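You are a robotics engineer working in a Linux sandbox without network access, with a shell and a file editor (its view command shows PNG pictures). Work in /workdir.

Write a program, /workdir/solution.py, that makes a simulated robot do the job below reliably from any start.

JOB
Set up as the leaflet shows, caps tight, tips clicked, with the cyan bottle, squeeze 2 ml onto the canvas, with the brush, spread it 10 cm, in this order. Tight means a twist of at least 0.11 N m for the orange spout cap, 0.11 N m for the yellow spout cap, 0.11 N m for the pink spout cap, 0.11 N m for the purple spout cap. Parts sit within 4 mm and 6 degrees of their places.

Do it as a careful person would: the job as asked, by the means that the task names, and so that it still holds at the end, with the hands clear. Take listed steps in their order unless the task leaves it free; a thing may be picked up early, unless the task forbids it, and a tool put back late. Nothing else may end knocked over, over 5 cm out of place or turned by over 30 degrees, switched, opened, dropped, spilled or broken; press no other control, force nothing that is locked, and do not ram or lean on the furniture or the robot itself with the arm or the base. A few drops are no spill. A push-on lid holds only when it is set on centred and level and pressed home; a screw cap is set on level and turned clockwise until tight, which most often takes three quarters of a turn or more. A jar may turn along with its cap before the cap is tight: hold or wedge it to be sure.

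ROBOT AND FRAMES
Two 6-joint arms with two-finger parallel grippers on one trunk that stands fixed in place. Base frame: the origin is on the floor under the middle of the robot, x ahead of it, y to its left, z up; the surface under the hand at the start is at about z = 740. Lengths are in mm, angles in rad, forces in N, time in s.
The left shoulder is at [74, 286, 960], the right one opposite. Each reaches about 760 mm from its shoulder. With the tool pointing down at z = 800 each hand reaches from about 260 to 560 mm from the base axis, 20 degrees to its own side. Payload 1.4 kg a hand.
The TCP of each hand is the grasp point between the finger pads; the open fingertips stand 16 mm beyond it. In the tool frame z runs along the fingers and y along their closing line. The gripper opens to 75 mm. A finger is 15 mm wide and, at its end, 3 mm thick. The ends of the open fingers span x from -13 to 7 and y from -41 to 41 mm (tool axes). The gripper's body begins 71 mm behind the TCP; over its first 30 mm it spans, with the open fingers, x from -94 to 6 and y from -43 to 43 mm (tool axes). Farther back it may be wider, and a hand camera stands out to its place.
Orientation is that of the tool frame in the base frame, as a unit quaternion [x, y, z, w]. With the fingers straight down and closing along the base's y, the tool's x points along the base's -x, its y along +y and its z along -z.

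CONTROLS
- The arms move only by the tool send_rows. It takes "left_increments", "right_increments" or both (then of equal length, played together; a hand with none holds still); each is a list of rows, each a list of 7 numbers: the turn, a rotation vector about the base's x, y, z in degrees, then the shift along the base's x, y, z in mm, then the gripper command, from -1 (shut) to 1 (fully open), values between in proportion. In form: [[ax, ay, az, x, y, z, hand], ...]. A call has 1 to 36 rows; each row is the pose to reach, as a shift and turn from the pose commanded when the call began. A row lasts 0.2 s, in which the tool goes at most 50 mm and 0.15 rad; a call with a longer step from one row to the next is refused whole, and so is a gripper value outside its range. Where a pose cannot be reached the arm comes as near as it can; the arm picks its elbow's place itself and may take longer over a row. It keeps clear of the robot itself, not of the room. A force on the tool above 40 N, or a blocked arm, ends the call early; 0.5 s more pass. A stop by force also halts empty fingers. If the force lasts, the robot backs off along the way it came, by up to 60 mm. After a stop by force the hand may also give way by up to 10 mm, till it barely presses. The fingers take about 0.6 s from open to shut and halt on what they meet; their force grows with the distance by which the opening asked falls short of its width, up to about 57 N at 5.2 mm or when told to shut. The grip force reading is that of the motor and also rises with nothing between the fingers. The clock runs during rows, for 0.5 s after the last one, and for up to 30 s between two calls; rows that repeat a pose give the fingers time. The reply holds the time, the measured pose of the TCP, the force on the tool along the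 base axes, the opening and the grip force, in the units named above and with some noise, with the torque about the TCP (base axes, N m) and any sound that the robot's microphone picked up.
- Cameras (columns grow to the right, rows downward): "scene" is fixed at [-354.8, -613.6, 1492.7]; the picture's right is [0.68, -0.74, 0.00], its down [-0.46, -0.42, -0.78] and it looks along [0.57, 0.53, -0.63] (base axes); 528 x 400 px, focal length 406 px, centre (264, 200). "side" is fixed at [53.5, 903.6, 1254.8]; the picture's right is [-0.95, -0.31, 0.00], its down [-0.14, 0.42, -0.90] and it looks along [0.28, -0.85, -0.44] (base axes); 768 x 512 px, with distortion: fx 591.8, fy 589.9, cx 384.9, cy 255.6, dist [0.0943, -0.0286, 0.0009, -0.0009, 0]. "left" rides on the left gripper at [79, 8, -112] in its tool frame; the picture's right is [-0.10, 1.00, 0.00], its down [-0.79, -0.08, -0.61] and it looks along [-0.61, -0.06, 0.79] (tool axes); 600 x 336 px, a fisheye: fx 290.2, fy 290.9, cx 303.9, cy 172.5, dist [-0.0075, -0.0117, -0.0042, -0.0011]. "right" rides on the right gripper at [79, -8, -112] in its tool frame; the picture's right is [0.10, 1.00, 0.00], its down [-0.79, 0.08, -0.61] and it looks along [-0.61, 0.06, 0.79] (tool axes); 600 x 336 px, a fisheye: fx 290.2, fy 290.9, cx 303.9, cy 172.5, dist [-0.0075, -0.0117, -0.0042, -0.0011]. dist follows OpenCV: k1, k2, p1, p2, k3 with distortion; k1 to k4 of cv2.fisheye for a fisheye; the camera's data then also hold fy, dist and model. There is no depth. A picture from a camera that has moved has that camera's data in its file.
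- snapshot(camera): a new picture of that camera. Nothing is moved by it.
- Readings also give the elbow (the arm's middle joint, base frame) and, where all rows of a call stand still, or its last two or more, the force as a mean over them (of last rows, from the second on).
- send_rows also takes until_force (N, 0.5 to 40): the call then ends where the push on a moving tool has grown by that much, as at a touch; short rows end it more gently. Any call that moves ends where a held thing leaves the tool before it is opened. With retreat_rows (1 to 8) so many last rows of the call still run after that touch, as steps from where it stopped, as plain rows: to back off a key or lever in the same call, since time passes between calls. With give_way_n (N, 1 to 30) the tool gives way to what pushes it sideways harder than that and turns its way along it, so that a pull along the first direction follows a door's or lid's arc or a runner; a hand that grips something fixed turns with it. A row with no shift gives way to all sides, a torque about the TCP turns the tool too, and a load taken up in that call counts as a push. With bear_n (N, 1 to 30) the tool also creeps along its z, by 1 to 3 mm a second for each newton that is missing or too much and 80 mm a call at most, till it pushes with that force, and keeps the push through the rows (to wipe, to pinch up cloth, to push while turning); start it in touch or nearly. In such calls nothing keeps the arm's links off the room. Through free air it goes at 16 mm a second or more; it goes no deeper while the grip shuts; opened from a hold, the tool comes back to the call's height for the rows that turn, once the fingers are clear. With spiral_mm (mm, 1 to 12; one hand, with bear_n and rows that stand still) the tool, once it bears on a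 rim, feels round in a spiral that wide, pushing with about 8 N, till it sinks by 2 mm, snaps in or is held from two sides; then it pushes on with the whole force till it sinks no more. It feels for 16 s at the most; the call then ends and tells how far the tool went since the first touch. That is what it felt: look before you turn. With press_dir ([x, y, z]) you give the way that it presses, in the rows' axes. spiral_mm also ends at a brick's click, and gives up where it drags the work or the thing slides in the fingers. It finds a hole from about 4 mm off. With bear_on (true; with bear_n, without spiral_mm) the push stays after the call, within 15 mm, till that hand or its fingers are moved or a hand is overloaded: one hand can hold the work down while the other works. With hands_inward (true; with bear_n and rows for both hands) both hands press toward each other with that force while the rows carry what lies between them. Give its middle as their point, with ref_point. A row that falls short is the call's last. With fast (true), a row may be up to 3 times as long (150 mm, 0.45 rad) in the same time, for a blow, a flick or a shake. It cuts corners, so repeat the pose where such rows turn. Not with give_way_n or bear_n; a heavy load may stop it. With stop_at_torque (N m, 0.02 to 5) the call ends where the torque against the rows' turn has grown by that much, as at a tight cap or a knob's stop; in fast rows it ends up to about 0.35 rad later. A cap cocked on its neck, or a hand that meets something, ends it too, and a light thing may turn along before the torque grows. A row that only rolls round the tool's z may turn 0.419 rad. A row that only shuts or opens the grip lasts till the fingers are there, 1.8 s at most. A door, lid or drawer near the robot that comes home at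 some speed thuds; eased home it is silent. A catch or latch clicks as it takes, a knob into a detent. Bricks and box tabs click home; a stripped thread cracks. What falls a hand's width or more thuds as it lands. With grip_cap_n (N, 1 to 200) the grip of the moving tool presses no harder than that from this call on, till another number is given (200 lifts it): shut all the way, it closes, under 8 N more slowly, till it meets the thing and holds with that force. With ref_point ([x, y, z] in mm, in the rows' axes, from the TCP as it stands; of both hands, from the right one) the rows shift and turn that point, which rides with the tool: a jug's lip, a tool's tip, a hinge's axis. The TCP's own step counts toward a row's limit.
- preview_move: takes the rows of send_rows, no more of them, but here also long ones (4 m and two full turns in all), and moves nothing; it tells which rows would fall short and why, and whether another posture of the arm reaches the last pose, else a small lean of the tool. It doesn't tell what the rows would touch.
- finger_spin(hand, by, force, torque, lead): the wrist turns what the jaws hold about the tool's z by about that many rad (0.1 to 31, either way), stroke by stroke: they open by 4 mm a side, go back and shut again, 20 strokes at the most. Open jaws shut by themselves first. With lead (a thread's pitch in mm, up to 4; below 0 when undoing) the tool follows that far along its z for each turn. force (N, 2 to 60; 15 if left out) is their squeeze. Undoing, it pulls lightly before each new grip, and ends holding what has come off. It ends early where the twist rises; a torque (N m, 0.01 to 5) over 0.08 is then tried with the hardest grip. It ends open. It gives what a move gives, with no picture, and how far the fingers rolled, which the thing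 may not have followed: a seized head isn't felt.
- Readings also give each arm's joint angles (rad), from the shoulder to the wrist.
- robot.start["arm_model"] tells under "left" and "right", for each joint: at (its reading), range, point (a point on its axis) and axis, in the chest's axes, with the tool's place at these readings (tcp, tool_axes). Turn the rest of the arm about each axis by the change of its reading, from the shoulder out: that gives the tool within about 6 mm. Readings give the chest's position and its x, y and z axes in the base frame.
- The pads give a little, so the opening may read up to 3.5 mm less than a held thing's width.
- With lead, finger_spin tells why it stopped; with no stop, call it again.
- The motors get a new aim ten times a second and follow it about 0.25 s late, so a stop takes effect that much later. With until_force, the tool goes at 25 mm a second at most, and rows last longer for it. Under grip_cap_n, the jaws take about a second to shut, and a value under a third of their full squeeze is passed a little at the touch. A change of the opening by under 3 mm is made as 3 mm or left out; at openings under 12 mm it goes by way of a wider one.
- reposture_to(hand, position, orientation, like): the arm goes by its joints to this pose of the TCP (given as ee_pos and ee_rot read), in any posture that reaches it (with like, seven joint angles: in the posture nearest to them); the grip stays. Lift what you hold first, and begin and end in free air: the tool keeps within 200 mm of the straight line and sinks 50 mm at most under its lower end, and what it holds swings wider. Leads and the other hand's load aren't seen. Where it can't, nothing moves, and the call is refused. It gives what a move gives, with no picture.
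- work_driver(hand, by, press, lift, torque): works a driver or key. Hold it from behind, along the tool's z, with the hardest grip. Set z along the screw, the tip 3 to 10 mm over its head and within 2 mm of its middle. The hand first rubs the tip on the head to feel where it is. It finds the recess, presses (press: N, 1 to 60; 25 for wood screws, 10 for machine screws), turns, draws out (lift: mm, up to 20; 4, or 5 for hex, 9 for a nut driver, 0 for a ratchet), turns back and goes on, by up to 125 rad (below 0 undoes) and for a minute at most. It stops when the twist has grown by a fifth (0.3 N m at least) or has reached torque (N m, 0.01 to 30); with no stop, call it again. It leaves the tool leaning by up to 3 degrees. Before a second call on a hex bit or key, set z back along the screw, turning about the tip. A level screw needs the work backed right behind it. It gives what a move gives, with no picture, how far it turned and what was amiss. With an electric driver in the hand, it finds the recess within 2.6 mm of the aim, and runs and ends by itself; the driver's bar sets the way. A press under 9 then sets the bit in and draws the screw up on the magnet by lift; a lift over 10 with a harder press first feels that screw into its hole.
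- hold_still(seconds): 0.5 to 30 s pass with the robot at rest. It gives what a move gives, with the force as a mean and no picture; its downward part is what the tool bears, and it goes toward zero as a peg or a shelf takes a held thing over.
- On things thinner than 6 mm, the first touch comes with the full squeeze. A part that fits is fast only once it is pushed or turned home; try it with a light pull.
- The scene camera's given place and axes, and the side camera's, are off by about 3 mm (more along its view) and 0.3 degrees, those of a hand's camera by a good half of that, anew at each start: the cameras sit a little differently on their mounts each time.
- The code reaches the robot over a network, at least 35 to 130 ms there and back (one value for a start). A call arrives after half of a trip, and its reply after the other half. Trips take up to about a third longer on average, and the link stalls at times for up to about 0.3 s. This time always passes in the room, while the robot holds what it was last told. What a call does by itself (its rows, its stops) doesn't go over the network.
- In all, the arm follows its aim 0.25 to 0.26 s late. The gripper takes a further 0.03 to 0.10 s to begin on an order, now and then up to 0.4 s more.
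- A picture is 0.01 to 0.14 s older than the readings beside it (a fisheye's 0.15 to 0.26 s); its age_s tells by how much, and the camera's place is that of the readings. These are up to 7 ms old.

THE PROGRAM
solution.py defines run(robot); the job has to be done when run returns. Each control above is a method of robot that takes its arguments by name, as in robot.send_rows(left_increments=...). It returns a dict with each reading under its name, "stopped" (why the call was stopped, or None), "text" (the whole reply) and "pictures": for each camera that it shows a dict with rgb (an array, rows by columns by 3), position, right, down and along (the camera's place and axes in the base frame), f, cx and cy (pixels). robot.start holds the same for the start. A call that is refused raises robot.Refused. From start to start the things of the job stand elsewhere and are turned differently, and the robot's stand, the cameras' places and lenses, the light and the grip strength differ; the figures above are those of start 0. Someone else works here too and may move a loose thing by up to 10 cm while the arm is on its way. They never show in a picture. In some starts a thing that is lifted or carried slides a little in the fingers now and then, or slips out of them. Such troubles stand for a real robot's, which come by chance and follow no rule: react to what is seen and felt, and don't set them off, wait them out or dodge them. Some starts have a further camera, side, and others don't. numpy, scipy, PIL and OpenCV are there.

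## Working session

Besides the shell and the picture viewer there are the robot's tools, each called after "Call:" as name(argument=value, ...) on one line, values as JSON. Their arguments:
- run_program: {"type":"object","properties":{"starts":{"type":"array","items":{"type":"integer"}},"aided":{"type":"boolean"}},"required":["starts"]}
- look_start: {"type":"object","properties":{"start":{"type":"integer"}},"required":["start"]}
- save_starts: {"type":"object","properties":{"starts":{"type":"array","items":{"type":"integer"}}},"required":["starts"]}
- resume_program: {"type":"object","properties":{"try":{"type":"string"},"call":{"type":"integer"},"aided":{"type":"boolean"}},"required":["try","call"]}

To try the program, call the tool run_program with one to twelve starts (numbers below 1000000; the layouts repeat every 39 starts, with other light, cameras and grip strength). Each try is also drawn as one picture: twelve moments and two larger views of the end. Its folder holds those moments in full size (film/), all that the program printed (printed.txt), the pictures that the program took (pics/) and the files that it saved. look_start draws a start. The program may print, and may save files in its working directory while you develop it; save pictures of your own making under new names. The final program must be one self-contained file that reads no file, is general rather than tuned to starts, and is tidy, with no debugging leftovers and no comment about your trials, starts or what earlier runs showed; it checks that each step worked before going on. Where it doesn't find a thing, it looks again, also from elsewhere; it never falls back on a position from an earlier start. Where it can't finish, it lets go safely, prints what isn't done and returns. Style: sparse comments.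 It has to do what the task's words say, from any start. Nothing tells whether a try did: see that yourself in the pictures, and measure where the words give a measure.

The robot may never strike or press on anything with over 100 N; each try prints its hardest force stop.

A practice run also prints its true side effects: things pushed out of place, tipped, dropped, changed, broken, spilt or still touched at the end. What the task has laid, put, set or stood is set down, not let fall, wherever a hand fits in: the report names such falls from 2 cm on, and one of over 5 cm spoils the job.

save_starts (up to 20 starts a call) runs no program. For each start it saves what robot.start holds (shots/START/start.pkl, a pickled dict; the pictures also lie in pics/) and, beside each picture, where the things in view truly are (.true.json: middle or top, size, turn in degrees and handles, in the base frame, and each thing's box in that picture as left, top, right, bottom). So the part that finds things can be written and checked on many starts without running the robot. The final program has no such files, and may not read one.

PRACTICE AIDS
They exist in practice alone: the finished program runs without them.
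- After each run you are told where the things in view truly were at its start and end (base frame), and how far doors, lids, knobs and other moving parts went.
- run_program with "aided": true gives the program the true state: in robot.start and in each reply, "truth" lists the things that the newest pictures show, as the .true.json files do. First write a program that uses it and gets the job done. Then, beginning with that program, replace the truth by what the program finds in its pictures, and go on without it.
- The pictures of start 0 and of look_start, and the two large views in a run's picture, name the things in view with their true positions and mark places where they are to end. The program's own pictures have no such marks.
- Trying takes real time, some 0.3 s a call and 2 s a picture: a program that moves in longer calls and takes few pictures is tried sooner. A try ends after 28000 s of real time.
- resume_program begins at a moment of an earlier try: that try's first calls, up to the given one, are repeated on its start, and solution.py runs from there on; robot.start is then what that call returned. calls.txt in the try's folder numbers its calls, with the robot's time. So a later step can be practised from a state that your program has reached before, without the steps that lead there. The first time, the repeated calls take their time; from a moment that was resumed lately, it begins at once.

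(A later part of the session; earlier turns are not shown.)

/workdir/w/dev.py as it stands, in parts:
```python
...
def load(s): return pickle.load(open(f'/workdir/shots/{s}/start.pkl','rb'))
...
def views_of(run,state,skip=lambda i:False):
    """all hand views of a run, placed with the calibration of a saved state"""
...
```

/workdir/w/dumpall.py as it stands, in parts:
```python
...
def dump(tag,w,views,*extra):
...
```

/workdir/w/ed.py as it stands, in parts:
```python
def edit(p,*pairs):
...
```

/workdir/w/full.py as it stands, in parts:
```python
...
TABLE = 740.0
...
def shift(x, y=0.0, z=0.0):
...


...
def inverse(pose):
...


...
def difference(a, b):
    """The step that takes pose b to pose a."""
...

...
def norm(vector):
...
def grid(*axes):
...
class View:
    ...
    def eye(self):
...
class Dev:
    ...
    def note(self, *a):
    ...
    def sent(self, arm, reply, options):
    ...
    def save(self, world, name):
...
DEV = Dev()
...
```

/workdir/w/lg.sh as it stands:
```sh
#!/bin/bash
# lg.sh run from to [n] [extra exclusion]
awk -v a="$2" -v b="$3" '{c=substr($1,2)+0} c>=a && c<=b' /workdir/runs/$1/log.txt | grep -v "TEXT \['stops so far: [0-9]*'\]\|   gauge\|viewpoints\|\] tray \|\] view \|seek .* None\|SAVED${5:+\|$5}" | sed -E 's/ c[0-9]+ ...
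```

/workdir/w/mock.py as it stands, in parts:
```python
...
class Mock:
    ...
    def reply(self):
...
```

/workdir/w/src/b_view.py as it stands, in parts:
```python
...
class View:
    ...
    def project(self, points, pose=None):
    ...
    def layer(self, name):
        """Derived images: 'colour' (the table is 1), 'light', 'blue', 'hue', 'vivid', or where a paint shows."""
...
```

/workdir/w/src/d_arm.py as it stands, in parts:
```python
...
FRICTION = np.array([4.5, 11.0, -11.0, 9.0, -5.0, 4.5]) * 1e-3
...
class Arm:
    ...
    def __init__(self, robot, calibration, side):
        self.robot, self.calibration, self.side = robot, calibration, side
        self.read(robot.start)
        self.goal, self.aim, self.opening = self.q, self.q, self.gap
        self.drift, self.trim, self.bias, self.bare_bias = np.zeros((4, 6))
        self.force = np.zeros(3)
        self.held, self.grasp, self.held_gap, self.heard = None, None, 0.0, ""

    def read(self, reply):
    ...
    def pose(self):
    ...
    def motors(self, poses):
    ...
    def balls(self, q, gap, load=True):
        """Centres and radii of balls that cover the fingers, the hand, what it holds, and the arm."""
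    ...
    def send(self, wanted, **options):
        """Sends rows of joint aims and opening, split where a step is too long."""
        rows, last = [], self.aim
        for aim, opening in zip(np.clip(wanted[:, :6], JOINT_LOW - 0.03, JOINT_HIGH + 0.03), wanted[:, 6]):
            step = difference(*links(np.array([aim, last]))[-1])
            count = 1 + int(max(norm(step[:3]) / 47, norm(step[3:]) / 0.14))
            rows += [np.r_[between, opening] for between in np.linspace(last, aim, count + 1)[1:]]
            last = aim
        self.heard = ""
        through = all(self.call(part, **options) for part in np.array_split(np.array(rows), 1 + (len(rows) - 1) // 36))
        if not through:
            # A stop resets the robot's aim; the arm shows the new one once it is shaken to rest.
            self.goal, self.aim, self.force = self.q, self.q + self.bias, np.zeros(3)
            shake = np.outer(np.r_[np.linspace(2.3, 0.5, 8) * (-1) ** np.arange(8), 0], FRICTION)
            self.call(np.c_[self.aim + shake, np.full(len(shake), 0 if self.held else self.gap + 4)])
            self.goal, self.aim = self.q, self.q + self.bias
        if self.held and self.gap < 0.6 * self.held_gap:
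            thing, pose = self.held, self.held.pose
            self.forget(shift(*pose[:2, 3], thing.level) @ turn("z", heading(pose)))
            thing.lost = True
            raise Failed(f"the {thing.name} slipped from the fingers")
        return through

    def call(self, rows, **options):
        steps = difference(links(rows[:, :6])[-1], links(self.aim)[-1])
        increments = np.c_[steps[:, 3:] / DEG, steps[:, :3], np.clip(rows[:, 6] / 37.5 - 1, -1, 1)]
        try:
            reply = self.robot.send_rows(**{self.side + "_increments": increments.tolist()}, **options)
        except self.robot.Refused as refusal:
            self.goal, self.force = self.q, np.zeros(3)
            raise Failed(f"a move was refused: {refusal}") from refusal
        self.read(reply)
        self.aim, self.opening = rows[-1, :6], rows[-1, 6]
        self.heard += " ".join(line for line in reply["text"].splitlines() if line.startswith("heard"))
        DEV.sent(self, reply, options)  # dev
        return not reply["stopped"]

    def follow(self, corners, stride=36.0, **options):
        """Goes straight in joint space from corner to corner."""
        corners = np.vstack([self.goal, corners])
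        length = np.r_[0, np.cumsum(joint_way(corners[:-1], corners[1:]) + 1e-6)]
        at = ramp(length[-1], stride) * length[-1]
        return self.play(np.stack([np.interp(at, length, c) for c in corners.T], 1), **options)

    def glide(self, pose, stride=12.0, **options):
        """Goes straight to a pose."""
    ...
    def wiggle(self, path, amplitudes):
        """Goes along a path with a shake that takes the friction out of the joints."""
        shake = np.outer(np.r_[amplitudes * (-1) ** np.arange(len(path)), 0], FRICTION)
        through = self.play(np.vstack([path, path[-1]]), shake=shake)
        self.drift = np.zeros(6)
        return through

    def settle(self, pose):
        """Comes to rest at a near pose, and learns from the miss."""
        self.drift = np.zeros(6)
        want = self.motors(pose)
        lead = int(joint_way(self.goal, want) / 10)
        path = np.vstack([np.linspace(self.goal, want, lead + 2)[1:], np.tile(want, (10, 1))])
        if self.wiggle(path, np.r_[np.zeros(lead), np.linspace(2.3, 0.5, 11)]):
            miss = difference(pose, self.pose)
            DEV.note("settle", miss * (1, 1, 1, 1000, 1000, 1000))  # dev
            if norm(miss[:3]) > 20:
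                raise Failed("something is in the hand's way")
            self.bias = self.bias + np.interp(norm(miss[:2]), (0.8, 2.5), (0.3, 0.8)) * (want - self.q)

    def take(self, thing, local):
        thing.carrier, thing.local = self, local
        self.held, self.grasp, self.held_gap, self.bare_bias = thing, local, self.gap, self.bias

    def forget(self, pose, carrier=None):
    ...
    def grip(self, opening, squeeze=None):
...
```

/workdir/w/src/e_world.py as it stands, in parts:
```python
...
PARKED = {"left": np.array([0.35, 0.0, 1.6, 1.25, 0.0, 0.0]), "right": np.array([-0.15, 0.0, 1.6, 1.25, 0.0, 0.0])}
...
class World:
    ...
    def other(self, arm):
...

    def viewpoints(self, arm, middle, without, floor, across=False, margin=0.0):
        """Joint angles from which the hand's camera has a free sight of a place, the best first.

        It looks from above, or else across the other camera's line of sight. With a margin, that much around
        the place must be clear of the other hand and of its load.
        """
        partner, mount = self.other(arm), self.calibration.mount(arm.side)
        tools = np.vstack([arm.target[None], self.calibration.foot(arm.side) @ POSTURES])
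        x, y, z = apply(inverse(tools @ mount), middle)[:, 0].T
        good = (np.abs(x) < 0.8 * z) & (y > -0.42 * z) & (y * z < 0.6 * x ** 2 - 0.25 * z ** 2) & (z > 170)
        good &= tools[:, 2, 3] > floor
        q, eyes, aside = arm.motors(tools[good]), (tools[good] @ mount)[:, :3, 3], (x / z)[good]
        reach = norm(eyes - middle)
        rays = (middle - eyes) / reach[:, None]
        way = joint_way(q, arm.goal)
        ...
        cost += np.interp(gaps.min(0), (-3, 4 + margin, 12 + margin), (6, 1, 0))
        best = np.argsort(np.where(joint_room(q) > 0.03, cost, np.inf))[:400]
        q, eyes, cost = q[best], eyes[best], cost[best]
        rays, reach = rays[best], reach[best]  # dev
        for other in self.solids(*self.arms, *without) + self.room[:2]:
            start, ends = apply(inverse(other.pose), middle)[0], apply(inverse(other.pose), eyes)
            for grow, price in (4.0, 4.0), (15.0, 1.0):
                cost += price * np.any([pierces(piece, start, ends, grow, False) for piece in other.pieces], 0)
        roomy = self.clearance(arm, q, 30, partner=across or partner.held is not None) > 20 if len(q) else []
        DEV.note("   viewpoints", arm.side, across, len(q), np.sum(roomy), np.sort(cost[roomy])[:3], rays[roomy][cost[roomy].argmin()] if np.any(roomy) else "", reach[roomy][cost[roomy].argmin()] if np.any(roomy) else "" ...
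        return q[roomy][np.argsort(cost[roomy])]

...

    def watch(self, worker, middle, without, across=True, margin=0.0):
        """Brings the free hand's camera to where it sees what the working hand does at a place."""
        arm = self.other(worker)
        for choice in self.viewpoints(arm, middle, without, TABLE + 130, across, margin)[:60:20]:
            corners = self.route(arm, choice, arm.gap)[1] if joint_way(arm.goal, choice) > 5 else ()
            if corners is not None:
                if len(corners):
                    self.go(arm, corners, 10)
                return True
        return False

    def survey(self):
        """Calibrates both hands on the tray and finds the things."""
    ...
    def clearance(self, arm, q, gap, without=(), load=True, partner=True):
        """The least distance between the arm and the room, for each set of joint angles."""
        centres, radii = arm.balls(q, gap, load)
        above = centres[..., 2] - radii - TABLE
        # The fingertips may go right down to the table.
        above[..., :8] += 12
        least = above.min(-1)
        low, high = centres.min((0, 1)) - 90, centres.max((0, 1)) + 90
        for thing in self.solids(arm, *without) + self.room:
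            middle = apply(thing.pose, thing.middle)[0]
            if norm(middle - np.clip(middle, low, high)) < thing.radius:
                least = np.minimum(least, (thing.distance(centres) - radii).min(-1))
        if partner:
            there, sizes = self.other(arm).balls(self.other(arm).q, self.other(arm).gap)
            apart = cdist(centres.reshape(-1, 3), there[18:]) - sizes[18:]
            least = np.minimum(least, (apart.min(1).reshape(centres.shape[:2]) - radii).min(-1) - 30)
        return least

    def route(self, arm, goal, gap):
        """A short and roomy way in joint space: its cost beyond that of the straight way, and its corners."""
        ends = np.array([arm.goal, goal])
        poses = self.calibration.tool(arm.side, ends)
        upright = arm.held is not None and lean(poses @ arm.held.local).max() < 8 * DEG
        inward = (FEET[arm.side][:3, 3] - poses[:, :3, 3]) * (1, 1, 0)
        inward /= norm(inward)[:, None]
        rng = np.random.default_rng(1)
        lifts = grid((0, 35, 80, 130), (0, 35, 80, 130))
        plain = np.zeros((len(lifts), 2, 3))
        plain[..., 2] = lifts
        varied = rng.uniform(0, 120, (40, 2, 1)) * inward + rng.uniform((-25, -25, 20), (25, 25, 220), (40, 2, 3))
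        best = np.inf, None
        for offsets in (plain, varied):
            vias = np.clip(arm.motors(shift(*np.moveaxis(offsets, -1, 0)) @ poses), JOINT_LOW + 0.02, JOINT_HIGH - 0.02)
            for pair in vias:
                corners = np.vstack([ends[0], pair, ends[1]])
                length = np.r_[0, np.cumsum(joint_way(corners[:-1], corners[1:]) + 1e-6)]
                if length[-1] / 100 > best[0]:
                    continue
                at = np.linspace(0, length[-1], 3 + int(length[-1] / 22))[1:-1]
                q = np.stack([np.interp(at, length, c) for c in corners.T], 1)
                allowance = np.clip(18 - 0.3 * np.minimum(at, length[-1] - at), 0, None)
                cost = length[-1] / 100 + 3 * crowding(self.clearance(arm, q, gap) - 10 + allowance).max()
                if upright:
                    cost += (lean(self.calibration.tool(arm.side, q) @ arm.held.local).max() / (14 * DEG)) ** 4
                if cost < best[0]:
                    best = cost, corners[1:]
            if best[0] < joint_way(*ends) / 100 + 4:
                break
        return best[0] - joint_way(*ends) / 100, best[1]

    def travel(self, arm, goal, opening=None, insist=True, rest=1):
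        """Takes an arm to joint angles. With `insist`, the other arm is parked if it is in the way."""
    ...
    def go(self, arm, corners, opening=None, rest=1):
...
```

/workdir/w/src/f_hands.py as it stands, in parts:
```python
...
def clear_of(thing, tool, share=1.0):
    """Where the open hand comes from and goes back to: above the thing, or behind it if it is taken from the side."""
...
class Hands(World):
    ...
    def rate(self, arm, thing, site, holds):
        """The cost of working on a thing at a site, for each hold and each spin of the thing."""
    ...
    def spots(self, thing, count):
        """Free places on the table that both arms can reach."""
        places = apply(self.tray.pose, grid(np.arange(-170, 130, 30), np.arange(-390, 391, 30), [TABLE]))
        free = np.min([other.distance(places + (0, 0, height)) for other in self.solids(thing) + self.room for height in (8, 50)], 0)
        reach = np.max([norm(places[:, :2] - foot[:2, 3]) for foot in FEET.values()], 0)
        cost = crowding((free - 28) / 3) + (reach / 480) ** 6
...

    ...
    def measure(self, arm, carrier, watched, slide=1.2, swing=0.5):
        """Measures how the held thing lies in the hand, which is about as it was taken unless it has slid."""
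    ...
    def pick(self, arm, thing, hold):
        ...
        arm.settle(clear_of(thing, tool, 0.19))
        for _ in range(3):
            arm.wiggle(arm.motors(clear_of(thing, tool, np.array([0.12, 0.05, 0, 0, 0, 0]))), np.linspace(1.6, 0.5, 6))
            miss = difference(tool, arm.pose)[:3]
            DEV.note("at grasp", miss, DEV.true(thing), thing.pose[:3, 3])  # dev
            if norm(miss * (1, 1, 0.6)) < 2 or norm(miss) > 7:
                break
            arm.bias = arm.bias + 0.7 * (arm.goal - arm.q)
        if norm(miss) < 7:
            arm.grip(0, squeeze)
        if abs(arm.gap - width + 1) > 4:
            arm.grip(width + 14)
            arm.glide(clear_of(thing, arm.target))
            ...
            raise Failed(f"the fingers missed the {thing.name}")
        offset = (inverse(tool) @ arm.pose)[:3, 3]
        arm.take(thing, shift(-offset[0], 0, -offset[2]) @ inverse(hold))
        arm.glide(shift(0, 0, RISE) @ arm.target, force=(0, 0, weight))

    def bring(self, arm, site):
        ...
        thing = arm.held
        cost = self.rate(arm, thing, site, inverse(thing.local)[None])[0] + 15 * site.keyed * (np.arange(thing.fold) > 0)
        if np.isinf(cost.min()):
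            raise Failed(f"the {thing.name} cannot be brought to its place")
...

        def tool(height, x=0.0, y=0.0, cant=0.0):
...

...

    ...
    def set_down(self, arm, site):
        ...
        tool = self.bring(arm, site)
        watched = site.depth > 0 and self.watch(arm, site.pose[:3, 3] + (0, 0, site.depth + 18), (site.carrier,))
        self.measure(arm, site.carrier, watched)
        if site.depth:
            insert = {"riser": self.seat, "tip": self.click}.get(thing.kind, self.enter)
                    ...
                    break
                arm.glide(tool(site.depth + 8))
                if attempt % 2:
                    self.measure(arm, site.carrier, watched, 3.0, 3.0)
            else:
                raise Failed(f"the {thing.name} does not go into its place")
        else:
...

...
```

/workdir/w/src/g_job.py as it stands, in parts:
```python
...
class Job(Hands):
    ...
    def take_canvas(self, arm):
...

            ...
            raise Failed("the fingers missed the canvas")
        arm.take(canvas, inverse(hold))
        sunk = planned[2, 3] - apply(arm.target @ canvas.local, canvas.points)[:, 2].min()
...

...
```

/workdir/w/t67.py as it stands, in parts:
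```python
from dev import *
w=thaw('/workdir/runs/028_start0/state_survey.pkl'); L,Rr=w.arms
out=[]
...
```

```bash
cd /workdir/w; cp -r src src_old7; cat ed.py; python - <<'E'
from ed import edit
edit('src/d_arm.py',
("""        self.force = np.zeros(3)
        self.held, self.grasp, self.held_gap, self.heard = None, None, 0.0, \"\"
""","""        self.force, self.adrift, self.heard = np.zeros(3), False, \"\"
        self.held, self.hold, self.grasp, self.held_gap = None, None, None, 0.0
"""),
("""        if not through:
            # A stop resets the robot's aim; the arm shows the new one once it is shaken to rest.
            self.goal, self.aim, self.force = self.q, self.q + self.bias, np.zeros(3)
            shake = np.outer(np.r_[np.linspace(2.3, 0.5, 8) * (-1) ** np.arange(8), 0], FRICTION)
            self.call(np.c_[self.aim + shake, np.full(len(shake), 0 if self.held else self.gap + 4)])
            self.goal, self.aim = self.q, self.q + self.bias
""","""        if not through:
            self.find_aim(0 if self.held else self.gap + 4)
"""),
("""    def call(self, rows, **options):
""","""    def find_aim(self, opening):
        \"\"\"A stop or a pose out of reach changes the robot's aim; the arm shows the new one once it is shaken to rest.\"\"\"
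        self.goal, self.aim, self.force, self.adrift = self.q, self.q + self.bias, np.zeros(3), False
        shake = np.outer(np.r_[np.linspace(2.3, 0.5, 10) * (-1) ** np.arange(10), 0], FRICTION)
        self.call(np.c_[self.aim + shake, np.full(len(shake), opening)])
        self.goal, self.aim = self.q, self.q + self.bias

    def call(self, rows, **options):
"""),
("""        DEV.sent(self, reply, options)  # dev
""","""        self.adrift |= "out of reach" in reply["text"]
        DEV.sent(self, reply, options)  # dev
"""),
("""        corners = np.vstack([self.goal, corners])
""","""        if self.adrift:
            self.find_aim(self.opening)
        corners = np.vstack([self.goal, corners])
"""),
("""        self.drift = np.zeros(6)
        want = self.motors(pose)
""","""        if self.adrift:
            self.find_aim(self.opening)
        self.drift = np.zeros(6)
        want = self.motors(pose)
"""),
("""            self.bias = self.bias + np.interp(""","""            self.bias = self.bias + (not self.adrift) * np.interp("""),
("""    def take(self, thing, local):
        thing.carrier, thing.local = self, local
        self.held, self.grasp, self.held_gap, self.bare_bias = thing, local, self.gap, self.bias
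""","""    def take(self, thing, hold, miss=np.eye(4)):
        thing.carrier, thing.local = self, inverse(hold @ miss)
        self.held, self.hold, self.grasp, self.held_gap, self.bare_bias = thing, hold, thing.local, self.gap, self.bias
"""))
edit('src/g_job.py',("arm.take(canvas, inverse(hold))","arm.take(canvas, hold)"))
edit('src/f_hands.py',
("""        for _ in range(3):
            arm.wiggle(arm.motors(clear_of(thing, tool, np.array([0.12, 0.05, 0, 0, 0, 0]))), np.linspace(1.6, 0.5, 6))
            miss = difference(tool, arm.pose)[:3]
            DEV.note("at grasp", miss, DEV.true(thing), thing.pose[:3, 3])  # dev
            if norm(miss * (1, 1, 0.6)) < 2 or norm(miss) > 7:
                break
            arm.bias = arm.bias + 0.7 * (arm.goal - arm.q)
        if norm(miss) < 7:
            arm.grip(0, squeeze)
""","""        arm.wiggle(arm.motors(clear_of(thing, tool, np.array([0.12, 0.05, 0, 0, 0, 0]))), np.linspace(1.6, 0.5, 6))
        for _ in range(3):
            DEV.note("at grasp", difference(tool, arm.pose)[:3], DEV.true(thing), thing.pose[:3, 3])  # dev
            if not 2 < norm(difference(tool, arm.pose)[:3] * (1, 1, 0.6)) < 9:
                break
            arm.settle(tool)
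        offset = (inverse(tool) @ arm.pose)[:3, 3]
        if norm(offset) < 8:
            arm.grip(0, squeeze)
"""),
("""        arm.take(thing, shift(-offset[0], 0, -offset[2]) @ inverse(hold))
""","""        arm.take(thing, hold, shift(offset[0], 0, offset[2]))
"""),
("""        offset = (inverse(tool) @ arm.pose)[:3, 3]
        if norm(offset) < 8:
""","""        if norm(difference(tool, arm.pose)[:3]) < 8:
"""),
("""        cost = self.rate(arm, thing, site, inverse(thing.local)[None])[0] + 15 * site.keyed * (np.arange(thing.fold) > 0)
""","""        as_held, as_planned = self.rate(arm, thing, site, np.array([inverse(thing.local), arm.hold]))
        cost = np.minimum(as_held, as_planned + 30) + 15 * site.keyed * (np.arange(thing.fold) > 0)
"""),
("grid(np.arange(-170, 130, 30), np.arange(-390, 391, 30), [TABLE])","grid(np.arange(-150, 130, 30), np.arange(-390, 391, 30), [TABLE])"),
("""        watched = site.depth > 0 and self.watch(arm, site.pose[:3, 3] + (0, 0, site.depth + 18), (site.carrier,))
        self.measure(arm, site.carrier, watched)
""","""        scene = arm, site.pose[:3, 3] + (0, 0, site.depth + 18), (site.carrier,)
        watched = site.depth > 0 and self.watch(*scene)
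        self.measure(arm, site.carrier, watched)
"""),
("""                arm.glide(tool(site.depth + 8))
                if attempt % 2:
""","""                arm.glide(tool(site.depth + 8))
                if arm.adrift:
                    watched = self.watch(*scene, berth=80 + 10 * attempt)
                if attempt % 2:
"""))
edit('src/e_world.py',
("def viewpoints(self, arm, middle, without, floor, across=False, margin=0.0):","def viewpoints(self, arm, middle, without, floor, across=False, margin=0.0, berth=None):"),
("""        It looks from above, or else across the other camera's line of sight. With a margin, that much around
        the place must be clear of the other hand and of its load.
""","""        It looks from above, or else across the other camera's line of sight. With a margin, that much around
        the place must be clear of the other hand and of its load. With a berth, the arm keeps that far from
        the other one, also when that goes down.
"""),
("""        roomy = self.clearance(arm, q, 30, partner=across or partner.held is not None) > 20 if len(q) else []
""","""        if len(q) == 0:
            return q
        roomy = self.clearance(arm, q, 30, partner=partner.held is not None) > 20
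        for drop in (0, 40) if berth else ():
            roomy &= self.apart(arm.balls(q, 30), partner, partner.motors(shift(0, 0, -drop) @ partner.pose)) > berth
"""),
("""    def watch(self, worker, middle, without, across=True, margin=0.0):
        \"\"\"Brings the free hand's camera to where it sees what the working hand does at a place.\"\"\"
        arm = self.other(worker)
        for choice in self.viewpoints(arm, middle, without, TABLE + 130, across, margin)[:60:20]:
""","""    def watch(self, worker, middle, without, across=True, margin=0.0, berth=58.0):
        \"\"\"Brings the free hand's camera to where it sees what the working hand does at a place.\"\"\"
        arm = self.other(worker)
        for choice in self.viewpoints(arm, middle, without, TABLE + 130, across, margin, berth)[:60:20]:
"""),
("""                    self.go(arm, corners, 10)
                return True
        return False
""","""                    self.go(arm, corners, 10)
                return True
        self.travel(arm, PARKED[arm.side])
        return False
"""),
("""        if partner:
            there, sizes = self.other(arm).balls(self.other(arm).q, self.other(arm).gap)
            apart = cdist(centres.reshape(-1, 3), there[18:]) - sizes[18:]
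            least = np.minimum(least, (apart.min(1).reshape(centres.shape[:2]) - radii).min(-1) - 30)
        return least
""","""        if partner:
            least = np.minimum(least, self.apart((centres, radii), self.other(arm), self.other(arm).q) - 30)
        return least

    def apart(self, balls, arm, q):
        \"\"\"How far each set of balls stays from an arm at joint angles.\"\"\"
        (centres, radii), (there, sizes) = balls, arm.balls(q, arm.gap)
        gaps = cdist(centres.reshape(-1, 3), there[18:]) - sizes[18:]
        return (gaps.min(1).reshape(centres.shape[:2]) - radii).min(-1)
"""),
("""        best = np.inf, None
        for offsets in (plain, varied):
""","""        best, sunk = (np.inf, None), max(3 - self.clearance(arm, ends[:1], gap)[0], 0)
        for offsets in (plain, varied):
"""),
("""                allowance = np.clip(18 - 0.3 * np.minimum(at, length[-1] - at), 0, None)
""","""                allowance = np.clip(18 - 0.3 * np.minimum(at, length[-1] - at), 0, None) + np.interp(at, (30, 90), (sunk, 0))
"""))
E
grep -n "offset" src/f_hands.py; cat t20.py
```

```text
def edit(p,*pairs):
    p='/workdir/w/src/'+p if '/' not in p else p
    s=open(p).read()
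    for pair in pairs:
        if len(pair)==2:
            a,b=pair; assert a in s,(p,a); s=s.replace(a,b)
        else:
            a,e,b=pair; i=s.index(a); j=s.index(e,i) if e else len(s); s=s[:i]+b+s[j:]
    open(p,'w').write(s)
189:        offset = (inverse(tool) @ arm.pose)[:3, 3]
190:        arm.take(thing, hold, shift(offset[0], 0, offset[2]))
from mock import *
run=sys.argv[1]; s=int(run.split('start')[1])
w,m=mock_world(f'/workdir/runs/{run}/state_survey.pkl',s%39)
def ch(arm,cap): return cap.local[2,3]
w.cap_height=ch
full.paint_patch=lambda view,surface,halves,place,hiders: (lambda c:c[norm(c[:,:2])<14]+np.r_[place[:2],0])(grid(np.arange(-15,15,.5),np.arange(-15,15,.5),[1]))
def timed(f,*a):
    t,c,n=m.t,time.process_time(),m.n; f(*a); print(f.__name__,a,'sim %.0f cpu %.1f pics %d'%(m.t-t,time.process_time()-c,m.n-n),flush=True)
for k in range(4): timed(w.place_riser,k)
timed(w.place_canvas)
for f in (w.place_bottle,w.screw,w.fit_tip):
    for k in range(4): timed(f,k)
timed(w.place_cup); timed(w.squeeze_paint); timed(w.spread_paint); print(m.t,m.n,time.process_time())
```

```bash
cd /workdir/w; ls /workdir/runs/028_start0/v | tr '\n' ' '; grep -n "STEP\|TROUBLE\|RESULT\|GAVE" /workdir/runs/028_start0/log.txt | cut -c1-170; grep -n "STEP\|TROUBLE\|RESULT\|GAVE" /workdir/runs/028_start6/log.txt | cut -c1-170
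```

```text
001.jpg 002.jpg 003.jpg 004.jpg 005.jpg 006.jpg 007.jpg 008.jpg 009.jpg 010.jpg 011.jpg 012.jpg 013.jpg 017.jpg 018.jpg 022.jpg 025.jpg 026.jpg 028.jpg 031.jpg 035.jpg 037.jpg 042.jpg 045.jpg 048.jpg 051.jpg 054.jpg 056.jpg 057.jpg 058.jpg 82:[26 t49 c51] STEP riser
97:[34 t100 c51] TROUBLE a place is out of reach
164:[62 t152 c55] RESULT riser [276.82 265.73 740.03] 0.03 | TRUE [283.0, 268.0, 770.0] yaw -108.0 tilt 0
165:[62 t152 c55] STEP orange cap
184:[75 t185 c55] TROUBLE the orange cap slipped from the fingers
229:[93 t218 c58] RESULT orange cap [ 209.99 -126.26  740.13] 0.00 | TRUE [217.0, -124.0, 760.0] yaw 51.0 tilt 0
230:[93 t218 c58] STEP yellow tip
239:[96 t226 c59] GAVE UP yellow tip something is in the hand's way
240:[96 t226 c59] STEP drip cup
269:[112 t268 c61] TROUBLE the drip cup slipped from the fingers
327:[120 t291 c68] TROUBLE the drip cup has been moved
341:[124 t300 c70] TROUBLE the drip cup has been moved
370:[128 t312 c76] TROUBLE the drip cup cannot be reached
381:[129 t312 c81] TROUBLE the drip cup cannot be reached
392:[130 t312 c86] TROUBLE the drip cup cannot be reached
393:[130 t312 c86] GAVE UP drip cup the drip cup cannot be reached
394:[130 t312 c86] STEP cyan bottle
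411:[143 t371 c87] TROUBLE the cyan bottle slipped from the fingers
442:[151 t395 c89] TROUBLE the cyan bottle has been moved
473:[163 t422 c92] TROUBLE the cyan bottle slipped from the fingers
504:[175 t449 c96] TROUBLE the cyan bottle slipped from the fingers
531:[182 t466 c99] TROUBLE the cyan bottle has been moved
554:[189 t484 c101] TROUBLE the cyan bottle has been moved
555:[189 t484 c101] GAVE UP cyan bottle the cyan bottle has been moved
556:[189 t484 c101] STEP yellow cap
562:[192 t494 c101] GAVE UP yellow cap something is in the hand's way
565:[194 t497 c101] STEP pink tip
571:[197 t507 c102] GAVE UP pink tip something is in the hand's way
88:[26 t47 c54] STEP riser
106:[38 t106 c55] TROUBLE the riser slipped from the fingers
109:[38 t106 c55] TROUBLE no free way for the arm
111:[38 t106 c56] TROUBLE no free way for the arm
113:[38 t106 c56] TROUBLE no free way for the arm
115:[38 t106 c57] TROUBLE no free way for the arm
117:[38 t106 c57] TROUBLE no free way for the arm
118:[38 t106 c57] GAVE UP riser no free way for the arm
119:[38 t106 c57] STEP orange cap
121:[38 t106 c57] GAVE UP orange cap no free way for the arm
122:[38 t106 c57] STEP yellow tip
124:[38 t106 c58] GAVE UP yellow tip no free way for the arm
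125:[38 t106 c58] STEP drip cup
127:[38 t106 c58] GAVE UP drip cup no free way for the arm
128:[38 t106 c58] STEP cyan bottle
130:[38 t106 c59] GAVE UP cyan bottle no free way for the arm
131:[38 t106 c59] STEP yellow cap
133:[38 t106 c59] GAVE UP yellow cap no free way for the arm
134:[38 t106 c59] STEP pink tip
136:[38 t106 c60] GAVE UP pink tip no free way for the arm
```

```bash
cd /workdir/w; R=/workdir/runs/028_start0/v; python mont.py 2 0.8 /tmp/m.png $R/042.jpg $R/045.jpg $R/048.jpg $R/051.jpg $R/054.jpg $R/056.jpg; ./lg.sh 028_start0 143 176 70 "sent"
```

```text
[143 t371] TROUBLE the cyan bottle slipped from the fingers
[146 t382] refit orange cap 0.00 31.00 [0. 0. 0. 0. 0. 0.] [4.03 4.04]
[146 t382] find cyan bottle [231.3 -72.55 740. ] 11.38 0.80 40.00
[146 t382] find cyan bottle [227.22 -65.75 740. ] 81.79 0.68 66.00
[146 t382] seek cyan bottle (0.8, array([217.85, -96.79, 739.81]))
[148 t385] find orange cap [ 259.3 -192.58 740. ] 1.94 0.84 26.00
[148 t385] find orange cap [ 260.02 -193.13 740. ] 81.35 0.70 27.00
[148 t385] seek orange cap (0.84, array([ 260.39, -197.95, 739.25]))
[148 t385] refit cyan bottle 0.57 48.00 [ 0.63 2.17 0.05 0.12 -0.01 0. ] [0.94 0.68]
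[148 t385] plan cyan bottle 3.48 left direct 50.00
[151 t395] refit cyan bottle 0.36 58.00 [-1.6 0.08 0.4 -0.01 -0.06 0. ] [0.66 1.33]
[151 t395] refit cyan bottle 0.35 60.00 [-4.33 -4.7 -0.98 -0. 0.02 0. ] [1.11 2.91]
[151 t395] find cyan bottle [230. -54.53 740. ] 0.51 0.39 33.00
[151 t395] find cyan bottle [225.58 -83.83 740. ] 92.32 0.39 30.00
[151 t395] find cyan bottle [342.71 -65.44 755.7 ] 90.57 0.54 35.00
[151 t395] seek cyan bottle (0.39, array([231.88, -54.27, 740.05]))
[151 t395] TROUBLE the cyan bottle has been moved
[153 t398] find cyan bottle [228.92 -77.5 740. ] 2.97 0.70 57.00
[153 t398] find cyan bottle [230.44 -65.88 740. ] 87.42 0.70 68.00
[153 t398] find cyan bottle [ 346.97 -111.6 755.7 ] 15.32 0.31 37.00
[153 t398] find cyan bottle [ 358.14 -102.05 755.7 ] 88.75 0.14 43.00
[153 t398] find cyan bottle [ 298.35 -155.65 755.7 ] 9.62 0.79 60.00
[153 t398] find cyan bottle [ 305.58 -149.67 755.7 ] 90.00 0.00 0.00
[153 t398] seek cyan bottle (0.7, array([ 216.93, -108.56, 765.9 ]))
[154 t398] refit cyan bottle 0.76 68.00 [ 0.08 -0.29 0.65 -0.19 0.35 0.23] [0.51 1.14]
[154 t398] plan cyan bottle 10.22 left [322.42 207.56] 42.00
[156 t403] refit cyan bottle 0.62 50.00 [-1.15 2.75 -4.13 0.29 -1.04 -1.09] [0.64 1.21]
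[157 t408] settle [-1.11 3.38 -2.97 15.13 -2.32 2.37]
[158 t410] at grasp [-0.94 0.29 -1.67] [ 215.86 -106.1 762.42]
[162 t419] TEXT ['heard: thud', 'stopped in row 6 (left hand): the held thing left the tool; the commanded pose is now the measured one']
[163 t422] TROUBLE the cyan bottle slipped from the fingers
[165 t424] refit brush 0.46 69.00 [-14.36 3.48 0.02 -0. -0. -13.87] [1.2 2.16]
[165 t424] find cyan bottle [241.28 -57.62 740. ] 6.04 0.58 58.00
[165 t424] find cyan bottle [243.88 -44.26 740. ] 84.76 0.69 68.00
[165 t424] find cyan bottle [ 343.03 -113.68 755.7 ] 16.13 0.35 38.00
[165 t424] find cyan bottle [ 354.09 -104.07 755.7 ] 90.07 0.33 38.00
[165 t424] find cyan bottle [ 296.22 -158.66 755.7 ] 8.81 0.68 61.00
[165 t424] find cyan bottle [ 303.46 -152.72 755.7 ] 90.00 0.00 0.00
[165 t424] seek cyan bottle (0.69, array([222.22, -87.11, 766.27]))
[166 t424] refit cyan bottle 0.75 68.00 [-0.16 -0.24 0.06 0.69 0.3 -0.12] [0.62 1.24]
[166 t424] plan cyan bottle 10.22 left [322.5 207.43] 42.00
[168 t430] refit cyan bottle 0.59 49.00 [-0.16 3.26 -4.78 0.84 0.9 0.62] [0.75 1.1 ]
[169 t436] settle [-0.16 -0.63 -0.27 -3.07 -0.53 8.48]
[170 t438] at grasp [-0.64 -0.38 -0.07] [221.9 -84.09 761.55]
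[175 t449] TROUBLE the cyan bottle slipped from the fingers
```

View /tmp/m.png

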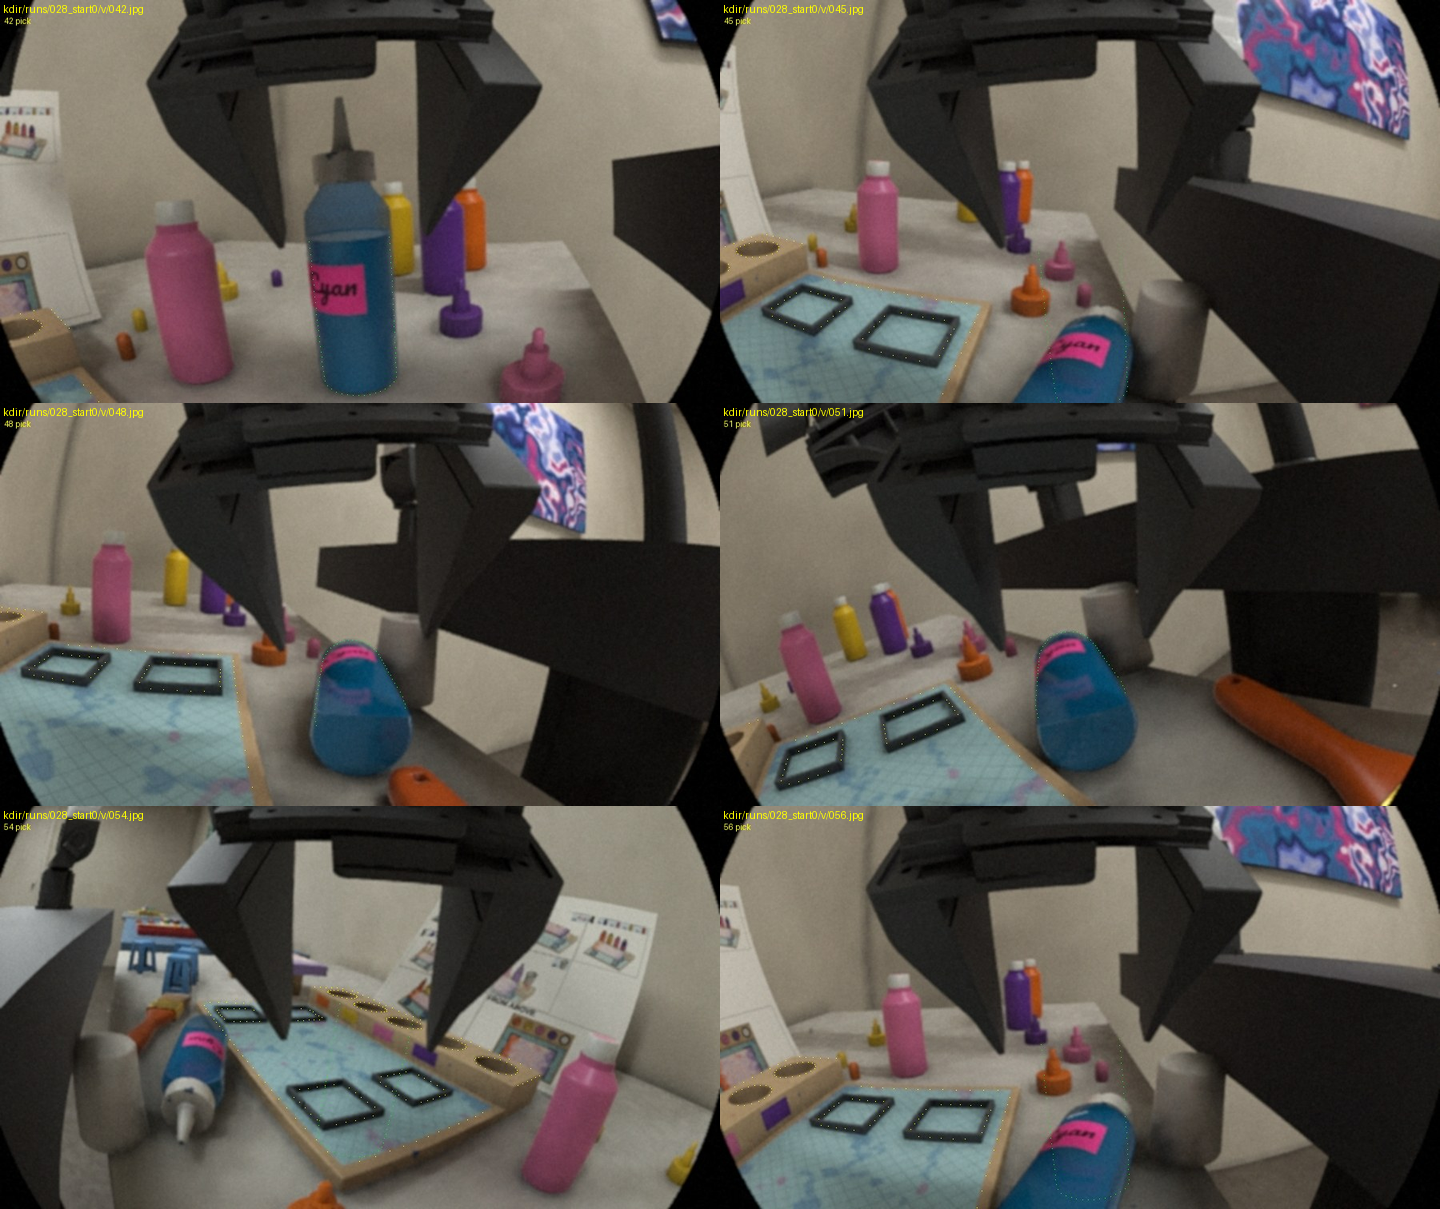

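```bash
cd /workdir/w; sed -n 1,135p src/b_view.py
```

```text
# ---------------------------------------------------------------- pictures

# Hue, its tolerance, and the least vividness.
PAINTS = {"orange": (21, 12, 0.43), "yellow": (49, 12, 0.43), "pink": (331, 22, 0.21), "purple": (268, 20, 0.28),
          "sky": (213, 9, 0.29), "teal": (213, 19, 0.17), "marble": (300, 0, 0)}
ALIKE = {"teal": "sky"}
PROBES = np.vstack([np.zeros(6), np.diag([0.01] * 3 + [1e-4] * 3)])


def finger_hulls(gap):
    """Convex pieces of the fingers and of their rail, in the tool frame."""
    tip = [(5.5, 0, 16.5), (5.5, 3, 16.5), (-6, 0, 14), (-6, 3, 14)]
    knee = [(5.5, 0, -11), (5.5, 7.5, -11), (-26, 0, -11), (-26, 5, -11)]
    root = [(5.5, 0, -69), (5.5, 26, -48), (5.5, 26, -69), (-48, 0, -46), (-60, 0, -69), (-60, 26, -69)]
    pieces = [(np.array(piece, float) + (0, gap / 2, 0)) * (1, side, 1)
              for piece in (tip + knee, knee + root) for side in (1, -1)]
    return pieces + [grid((-40, 6), (-44, 44), (-59, -100))]


class View:
    """One picture with its lens, its pose and a mask of the pixels that show the room."""

    def __init__(self, picture, pose=None, doubt=None):
        self.rgb = np.asarray(picture["rgb"])[..., :3]
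        self.focal = np.array([picture["f"], picture.get("fy") or picture["f"]], float)
        self.centre = np.array([picture["cx"], picture["cy"]], float)
        self.fisheye = picture.get("model") == "fisheye"
        self.dist = np.zeros(5) if picture.get("dist") is None else np.asarray(picture["dist"], float)
        self.pose = self.stated_pose(picture) if pose is None else pose
        self.doubt = spread(4.0, 0.4) if doubt is None else doubt
        self.clear = np.ones(self.rgb.shape[:2], np.uint8)
        if self.fisheye:
            self.clear = cv2.circle(self.clear * 0, tuple(map(int, self.centre)), int(1.03 * self.focal[0]), 1, -1)
        self.white = np.percentile(self.rgb[self.clear > 0], 75, axis=0).astype(np.float32) + 1
        self.cache = {}

    @staticmethod
    def stated_pose(picture):
        axes = np.array([picture["right"], picture["down"], picture["along"]], float).T
        return rigid(picture["position"], Rotation.from_matrix(axes).as_matrix())

    @property
    def eye(self):
        return self.pose[:3, 3]

    def project(self, points, pose=None):
        x, y, z = np.moveaxis(apply(inverse(self.pose if pose is None else pose), points), -1, 0)
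        k = self.dist
        if self.fisheye:
            radius = np.hypot(x, y) + 1e-9
            angle = np.arctan2(radius, z)
            a2 = np.minimum(angle, 1.2) ** 2
            scale = angle * (1 + a2 * (k[0] + a2 * (k[1] + a2 * (k[2] + a2 * k[3])))) / radius
            u, v = x * scale, y * scale
        else:
            u, v = x / np.maximum(z, 1.0), y / np.maximum(z, 1.0)
            r2 = np.minimum(u * u + v * v, 1.5)
            scale = 1 + r2 * (k[0] + r2 * (k[1] + r2 * k[4]))
            u, v = (u * scale + 2 * k[2] * u * v + k[3] * (r2 + 2 * u * u),
                    v * scale + 2 * k[3] * u * v + k[2] * (r2 + 2 * v * v))
        return np.stack([u, v], -1) * self.focal + self.centre

    def on_level(self, pixels, z):
        """Where the pixels' rays meet the level z."""
        flat = (np.asarray(pixels, float) - self.centre) / self.focal
        seen = norm(flat)[..., None] + 1e-9
        true, k = seen, self.dist
        for _ in range(6):
            t2 = np.minimum(true, 1.2) ** 2
            true = seen / (1 + t2 * (k[0] + t2 * (k[1] + t2 * (k[2] + t2 * k[3] if self.fisheye else k[4]))))
        angle = true if self.fisheye else np.arctan(true)
        rays = np.concatenate([flat / seen * np.sin(angle), np.cos(angle)], -1) @ self.pose[:3, :3].T
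        reach = (z - self.eye[2]) / np.minimum(rays[..., 2:], -1e-3)
        return self.eye + rays * reach

    @staticmethod
    def sample(image, pixels, smooth=True):
        flat = np.clip(pixels, -9e3, 9e3).astype(np.float32).reshape(-1, pixels.shape[-2], 2)
        values = cv2.remap(image, flat[..., 0], flat[..., 1], cv2.INTER_LINEAR if smooth else cv2.INTER_NEAREST)
        return values.reshape(pixels.shape[:-1] + image.shape[2:])

    def sees(self, points):
        return self.sample(self.clear, self.project(points), False) > 0

    def silhouette(self, hulls, grow=0, pose=None):
        mask = np.zeros_like(self.clear)
        for hull in hulls:
            pixels = np.clip(self.project(hull, pose), -2e3, 2e3)
            cv2.fillConvexPoly(mask, cv2.convexHull(np.round(pixels * 8).astype(np.int32)), 1, shift=3)
        return cv2.dilate(mask, np.ones((2 * grow + 1,) * 2, np.uint8)) if grow else mask

    def balance(self, points):
        """Takes the white balance from points on the bare table; tells whether enough of them were in view."""
        colours = self.sample(self.rgb, self.project(points), False)[self.sees(points)].astype(float)
        colours = colours[(colours.min(1) > 60) & (np.ptp(colours, axis=1) < 0.4 * colours.max(1)) & (colours[:, 0] > 0.95 * colours[:, 2])]
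        if len(colours) < 40:
            return False
        unclipped = colours[colours.max(1) < 248]
        logs = np.log(unclipped if len(unclipped) > 15 else colours)
        self.white = (np.exp(np.median(logs - logs[:, 1:2], 0)) * np.median(colours[:, 1])).astype(np.float32)
        self.cache = {}
        return True

    def layer(self, name):
        """Derived images: 'colour' (the table is 1), 'light', 'blue', 'hue', 'vivid', or where a paint shows."""
        if name not in self.cache:
            if name == "colour":
                value = cv2.GaussianBlur(self.rgb.astype(np.float32), (0, 0), 0.6) / self.white
            elif name == "light":
                value = self.layer("colour").mean(2)
            elif name == "blue":
                colour = self.layer("colour") + 0.06
                value = np.log(colour[..., 2] / colour[..., 0])
            elif name == "hue":
                value = cv2.cvtColor(self.layer("colour"), cv2.COLOR_RGB2HSV)[..., 0]
            elif name == "vivid":
                colour = self.layer("colour")
                value = np.ptp(colour, axis=2) / (colour.max(2) + 0.08)
            elif name == "marble":
                value = cv2.GaussianBlur(self.tint(name), (0, 0), 1.0) / (self.layer("light") + 0.3)
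                value = cv2.morphologyEx(np.clip((value - 0.01) / 0.025, 0, 1), cv2.MORPH_CLOSE, np.ones((7, 7), np.uint8))
            elif name == "hollow":
                light = self.layer("light") + 0.05
                shade = np.log(cv2.morphologyEx(light, cv2.MORPH_CLOSE, np.ones((81, 81), np.uint8)) / light)
                value = np.clip(shade / 0.7, 0, 1) * np.clip((0.2 - self.layer("vivid")) / 0.08, 0, 1)
            else:
                hue, width, vivid = PAINTS[name]
                near = np.clip((width - np.abs(wrap(self.layer("hue") - hue, 360))) / 6 + 0.5, 0, 1)
                value = near * np.clip((self.layer("vivid") - vivid) / 0.12 + 0.5, 0, 1)
            self.cache[name] = value.astype(np.float32)
        return self.cache[name]

    def tint(self, paint):
```

```bash
cd /workdir/w; sed -n 135,160p src/b_view.py; cat > t71.py <<'E'
from dev import *
w,V=views_of('028_start0','028_start0/state_survey.pkl',lambda i:not 143<i<190)
pickle.dump([(v.call,v.side) for v in V],open('/tmp/vv.pkl','wb'))
ims=[]
for v in V:
    c=v.project(np.array([[222,-70,760.]]))[0]
    if not (20<c[0]<580 and 0<c[1]<336): continue
    x,y=int(c[0]),int(c[1]); r=75
    def crop(a):
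        a=cv2.copyMakeBorder(a,r,r,r,r,cv2.BORDER_CONSTANT); return cv2.resize(a[y:y+2*r,x:x+2*r],None,fx=1.5,fy=1.5)[::-1,::-1]
    g=lambda L:np.repeat((np.clip(L,0,1)*255).astype(np.uint8)[...,None],3,2)
    im=np.vstack([crop(np.ascontiguousarray(v.rgb)),crop(g(v.layer('teal'))),crop(g(v.layer('hollow')))]).copy()
    cv2.putText(im,f'{v.call}{v.side[0]} {v.share:.1f}',(2,14),0,0.5,(255,255,0)); ims.append(im)
print(len(ims)); ims=ims[:14]; ims+= [ims[0]*0]*(-len(ims)%7)
Image.fromarray(np.vstack([np.hstack(ims[i:i+7]) for i in range(0,len(ims),7)])).save('/tmp/m.png')
E
python t71.py
```

```text
    def tint(self, paint):
        """A linear measure of a paint, whose edges stay in place under blur."""
        if paint == "hollow":
            return -0.5 * self.layer("light")
        weights = np.cos((PAINTS[paint][0] - np.array([0, 120, 240])) * DEG) / 1.5
        return self.layer("colour") @ weights.astype(np.float32)

    def profiles(self, image, pixels, normals, reach):
        """Samples across edges at every half pixel; also tells which samples are clear."""
        steps = np.arange(-reach, reach + 0.1, 0.5)
        line = pixels[:, None] + steps[:, None] * normals[:, None]
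        return steps, self.sample(image, line), self.sample(self.clear, line, False) > 0


def peaks(score, steps):
    """The place and height of each row's maximum, and whether it is a true peak."""
    rows = np.arange(len(score))
    best = score[:, 1:-1].argmax(1) + 1
    a, b, c = score[rows, best - 1], score[rows, best], score[rows, best + 1]
    place = steps[best] + np.clip(0.25 * (a - c) / np.minimum(a - 2 * b + c, -1e-9), -0.5, 0.5)
    return place, b, (b >= a) & (b >= c)


def robust(residual, scale):
    return 1 / (1 + (residual / scale) ** 2)

13
```

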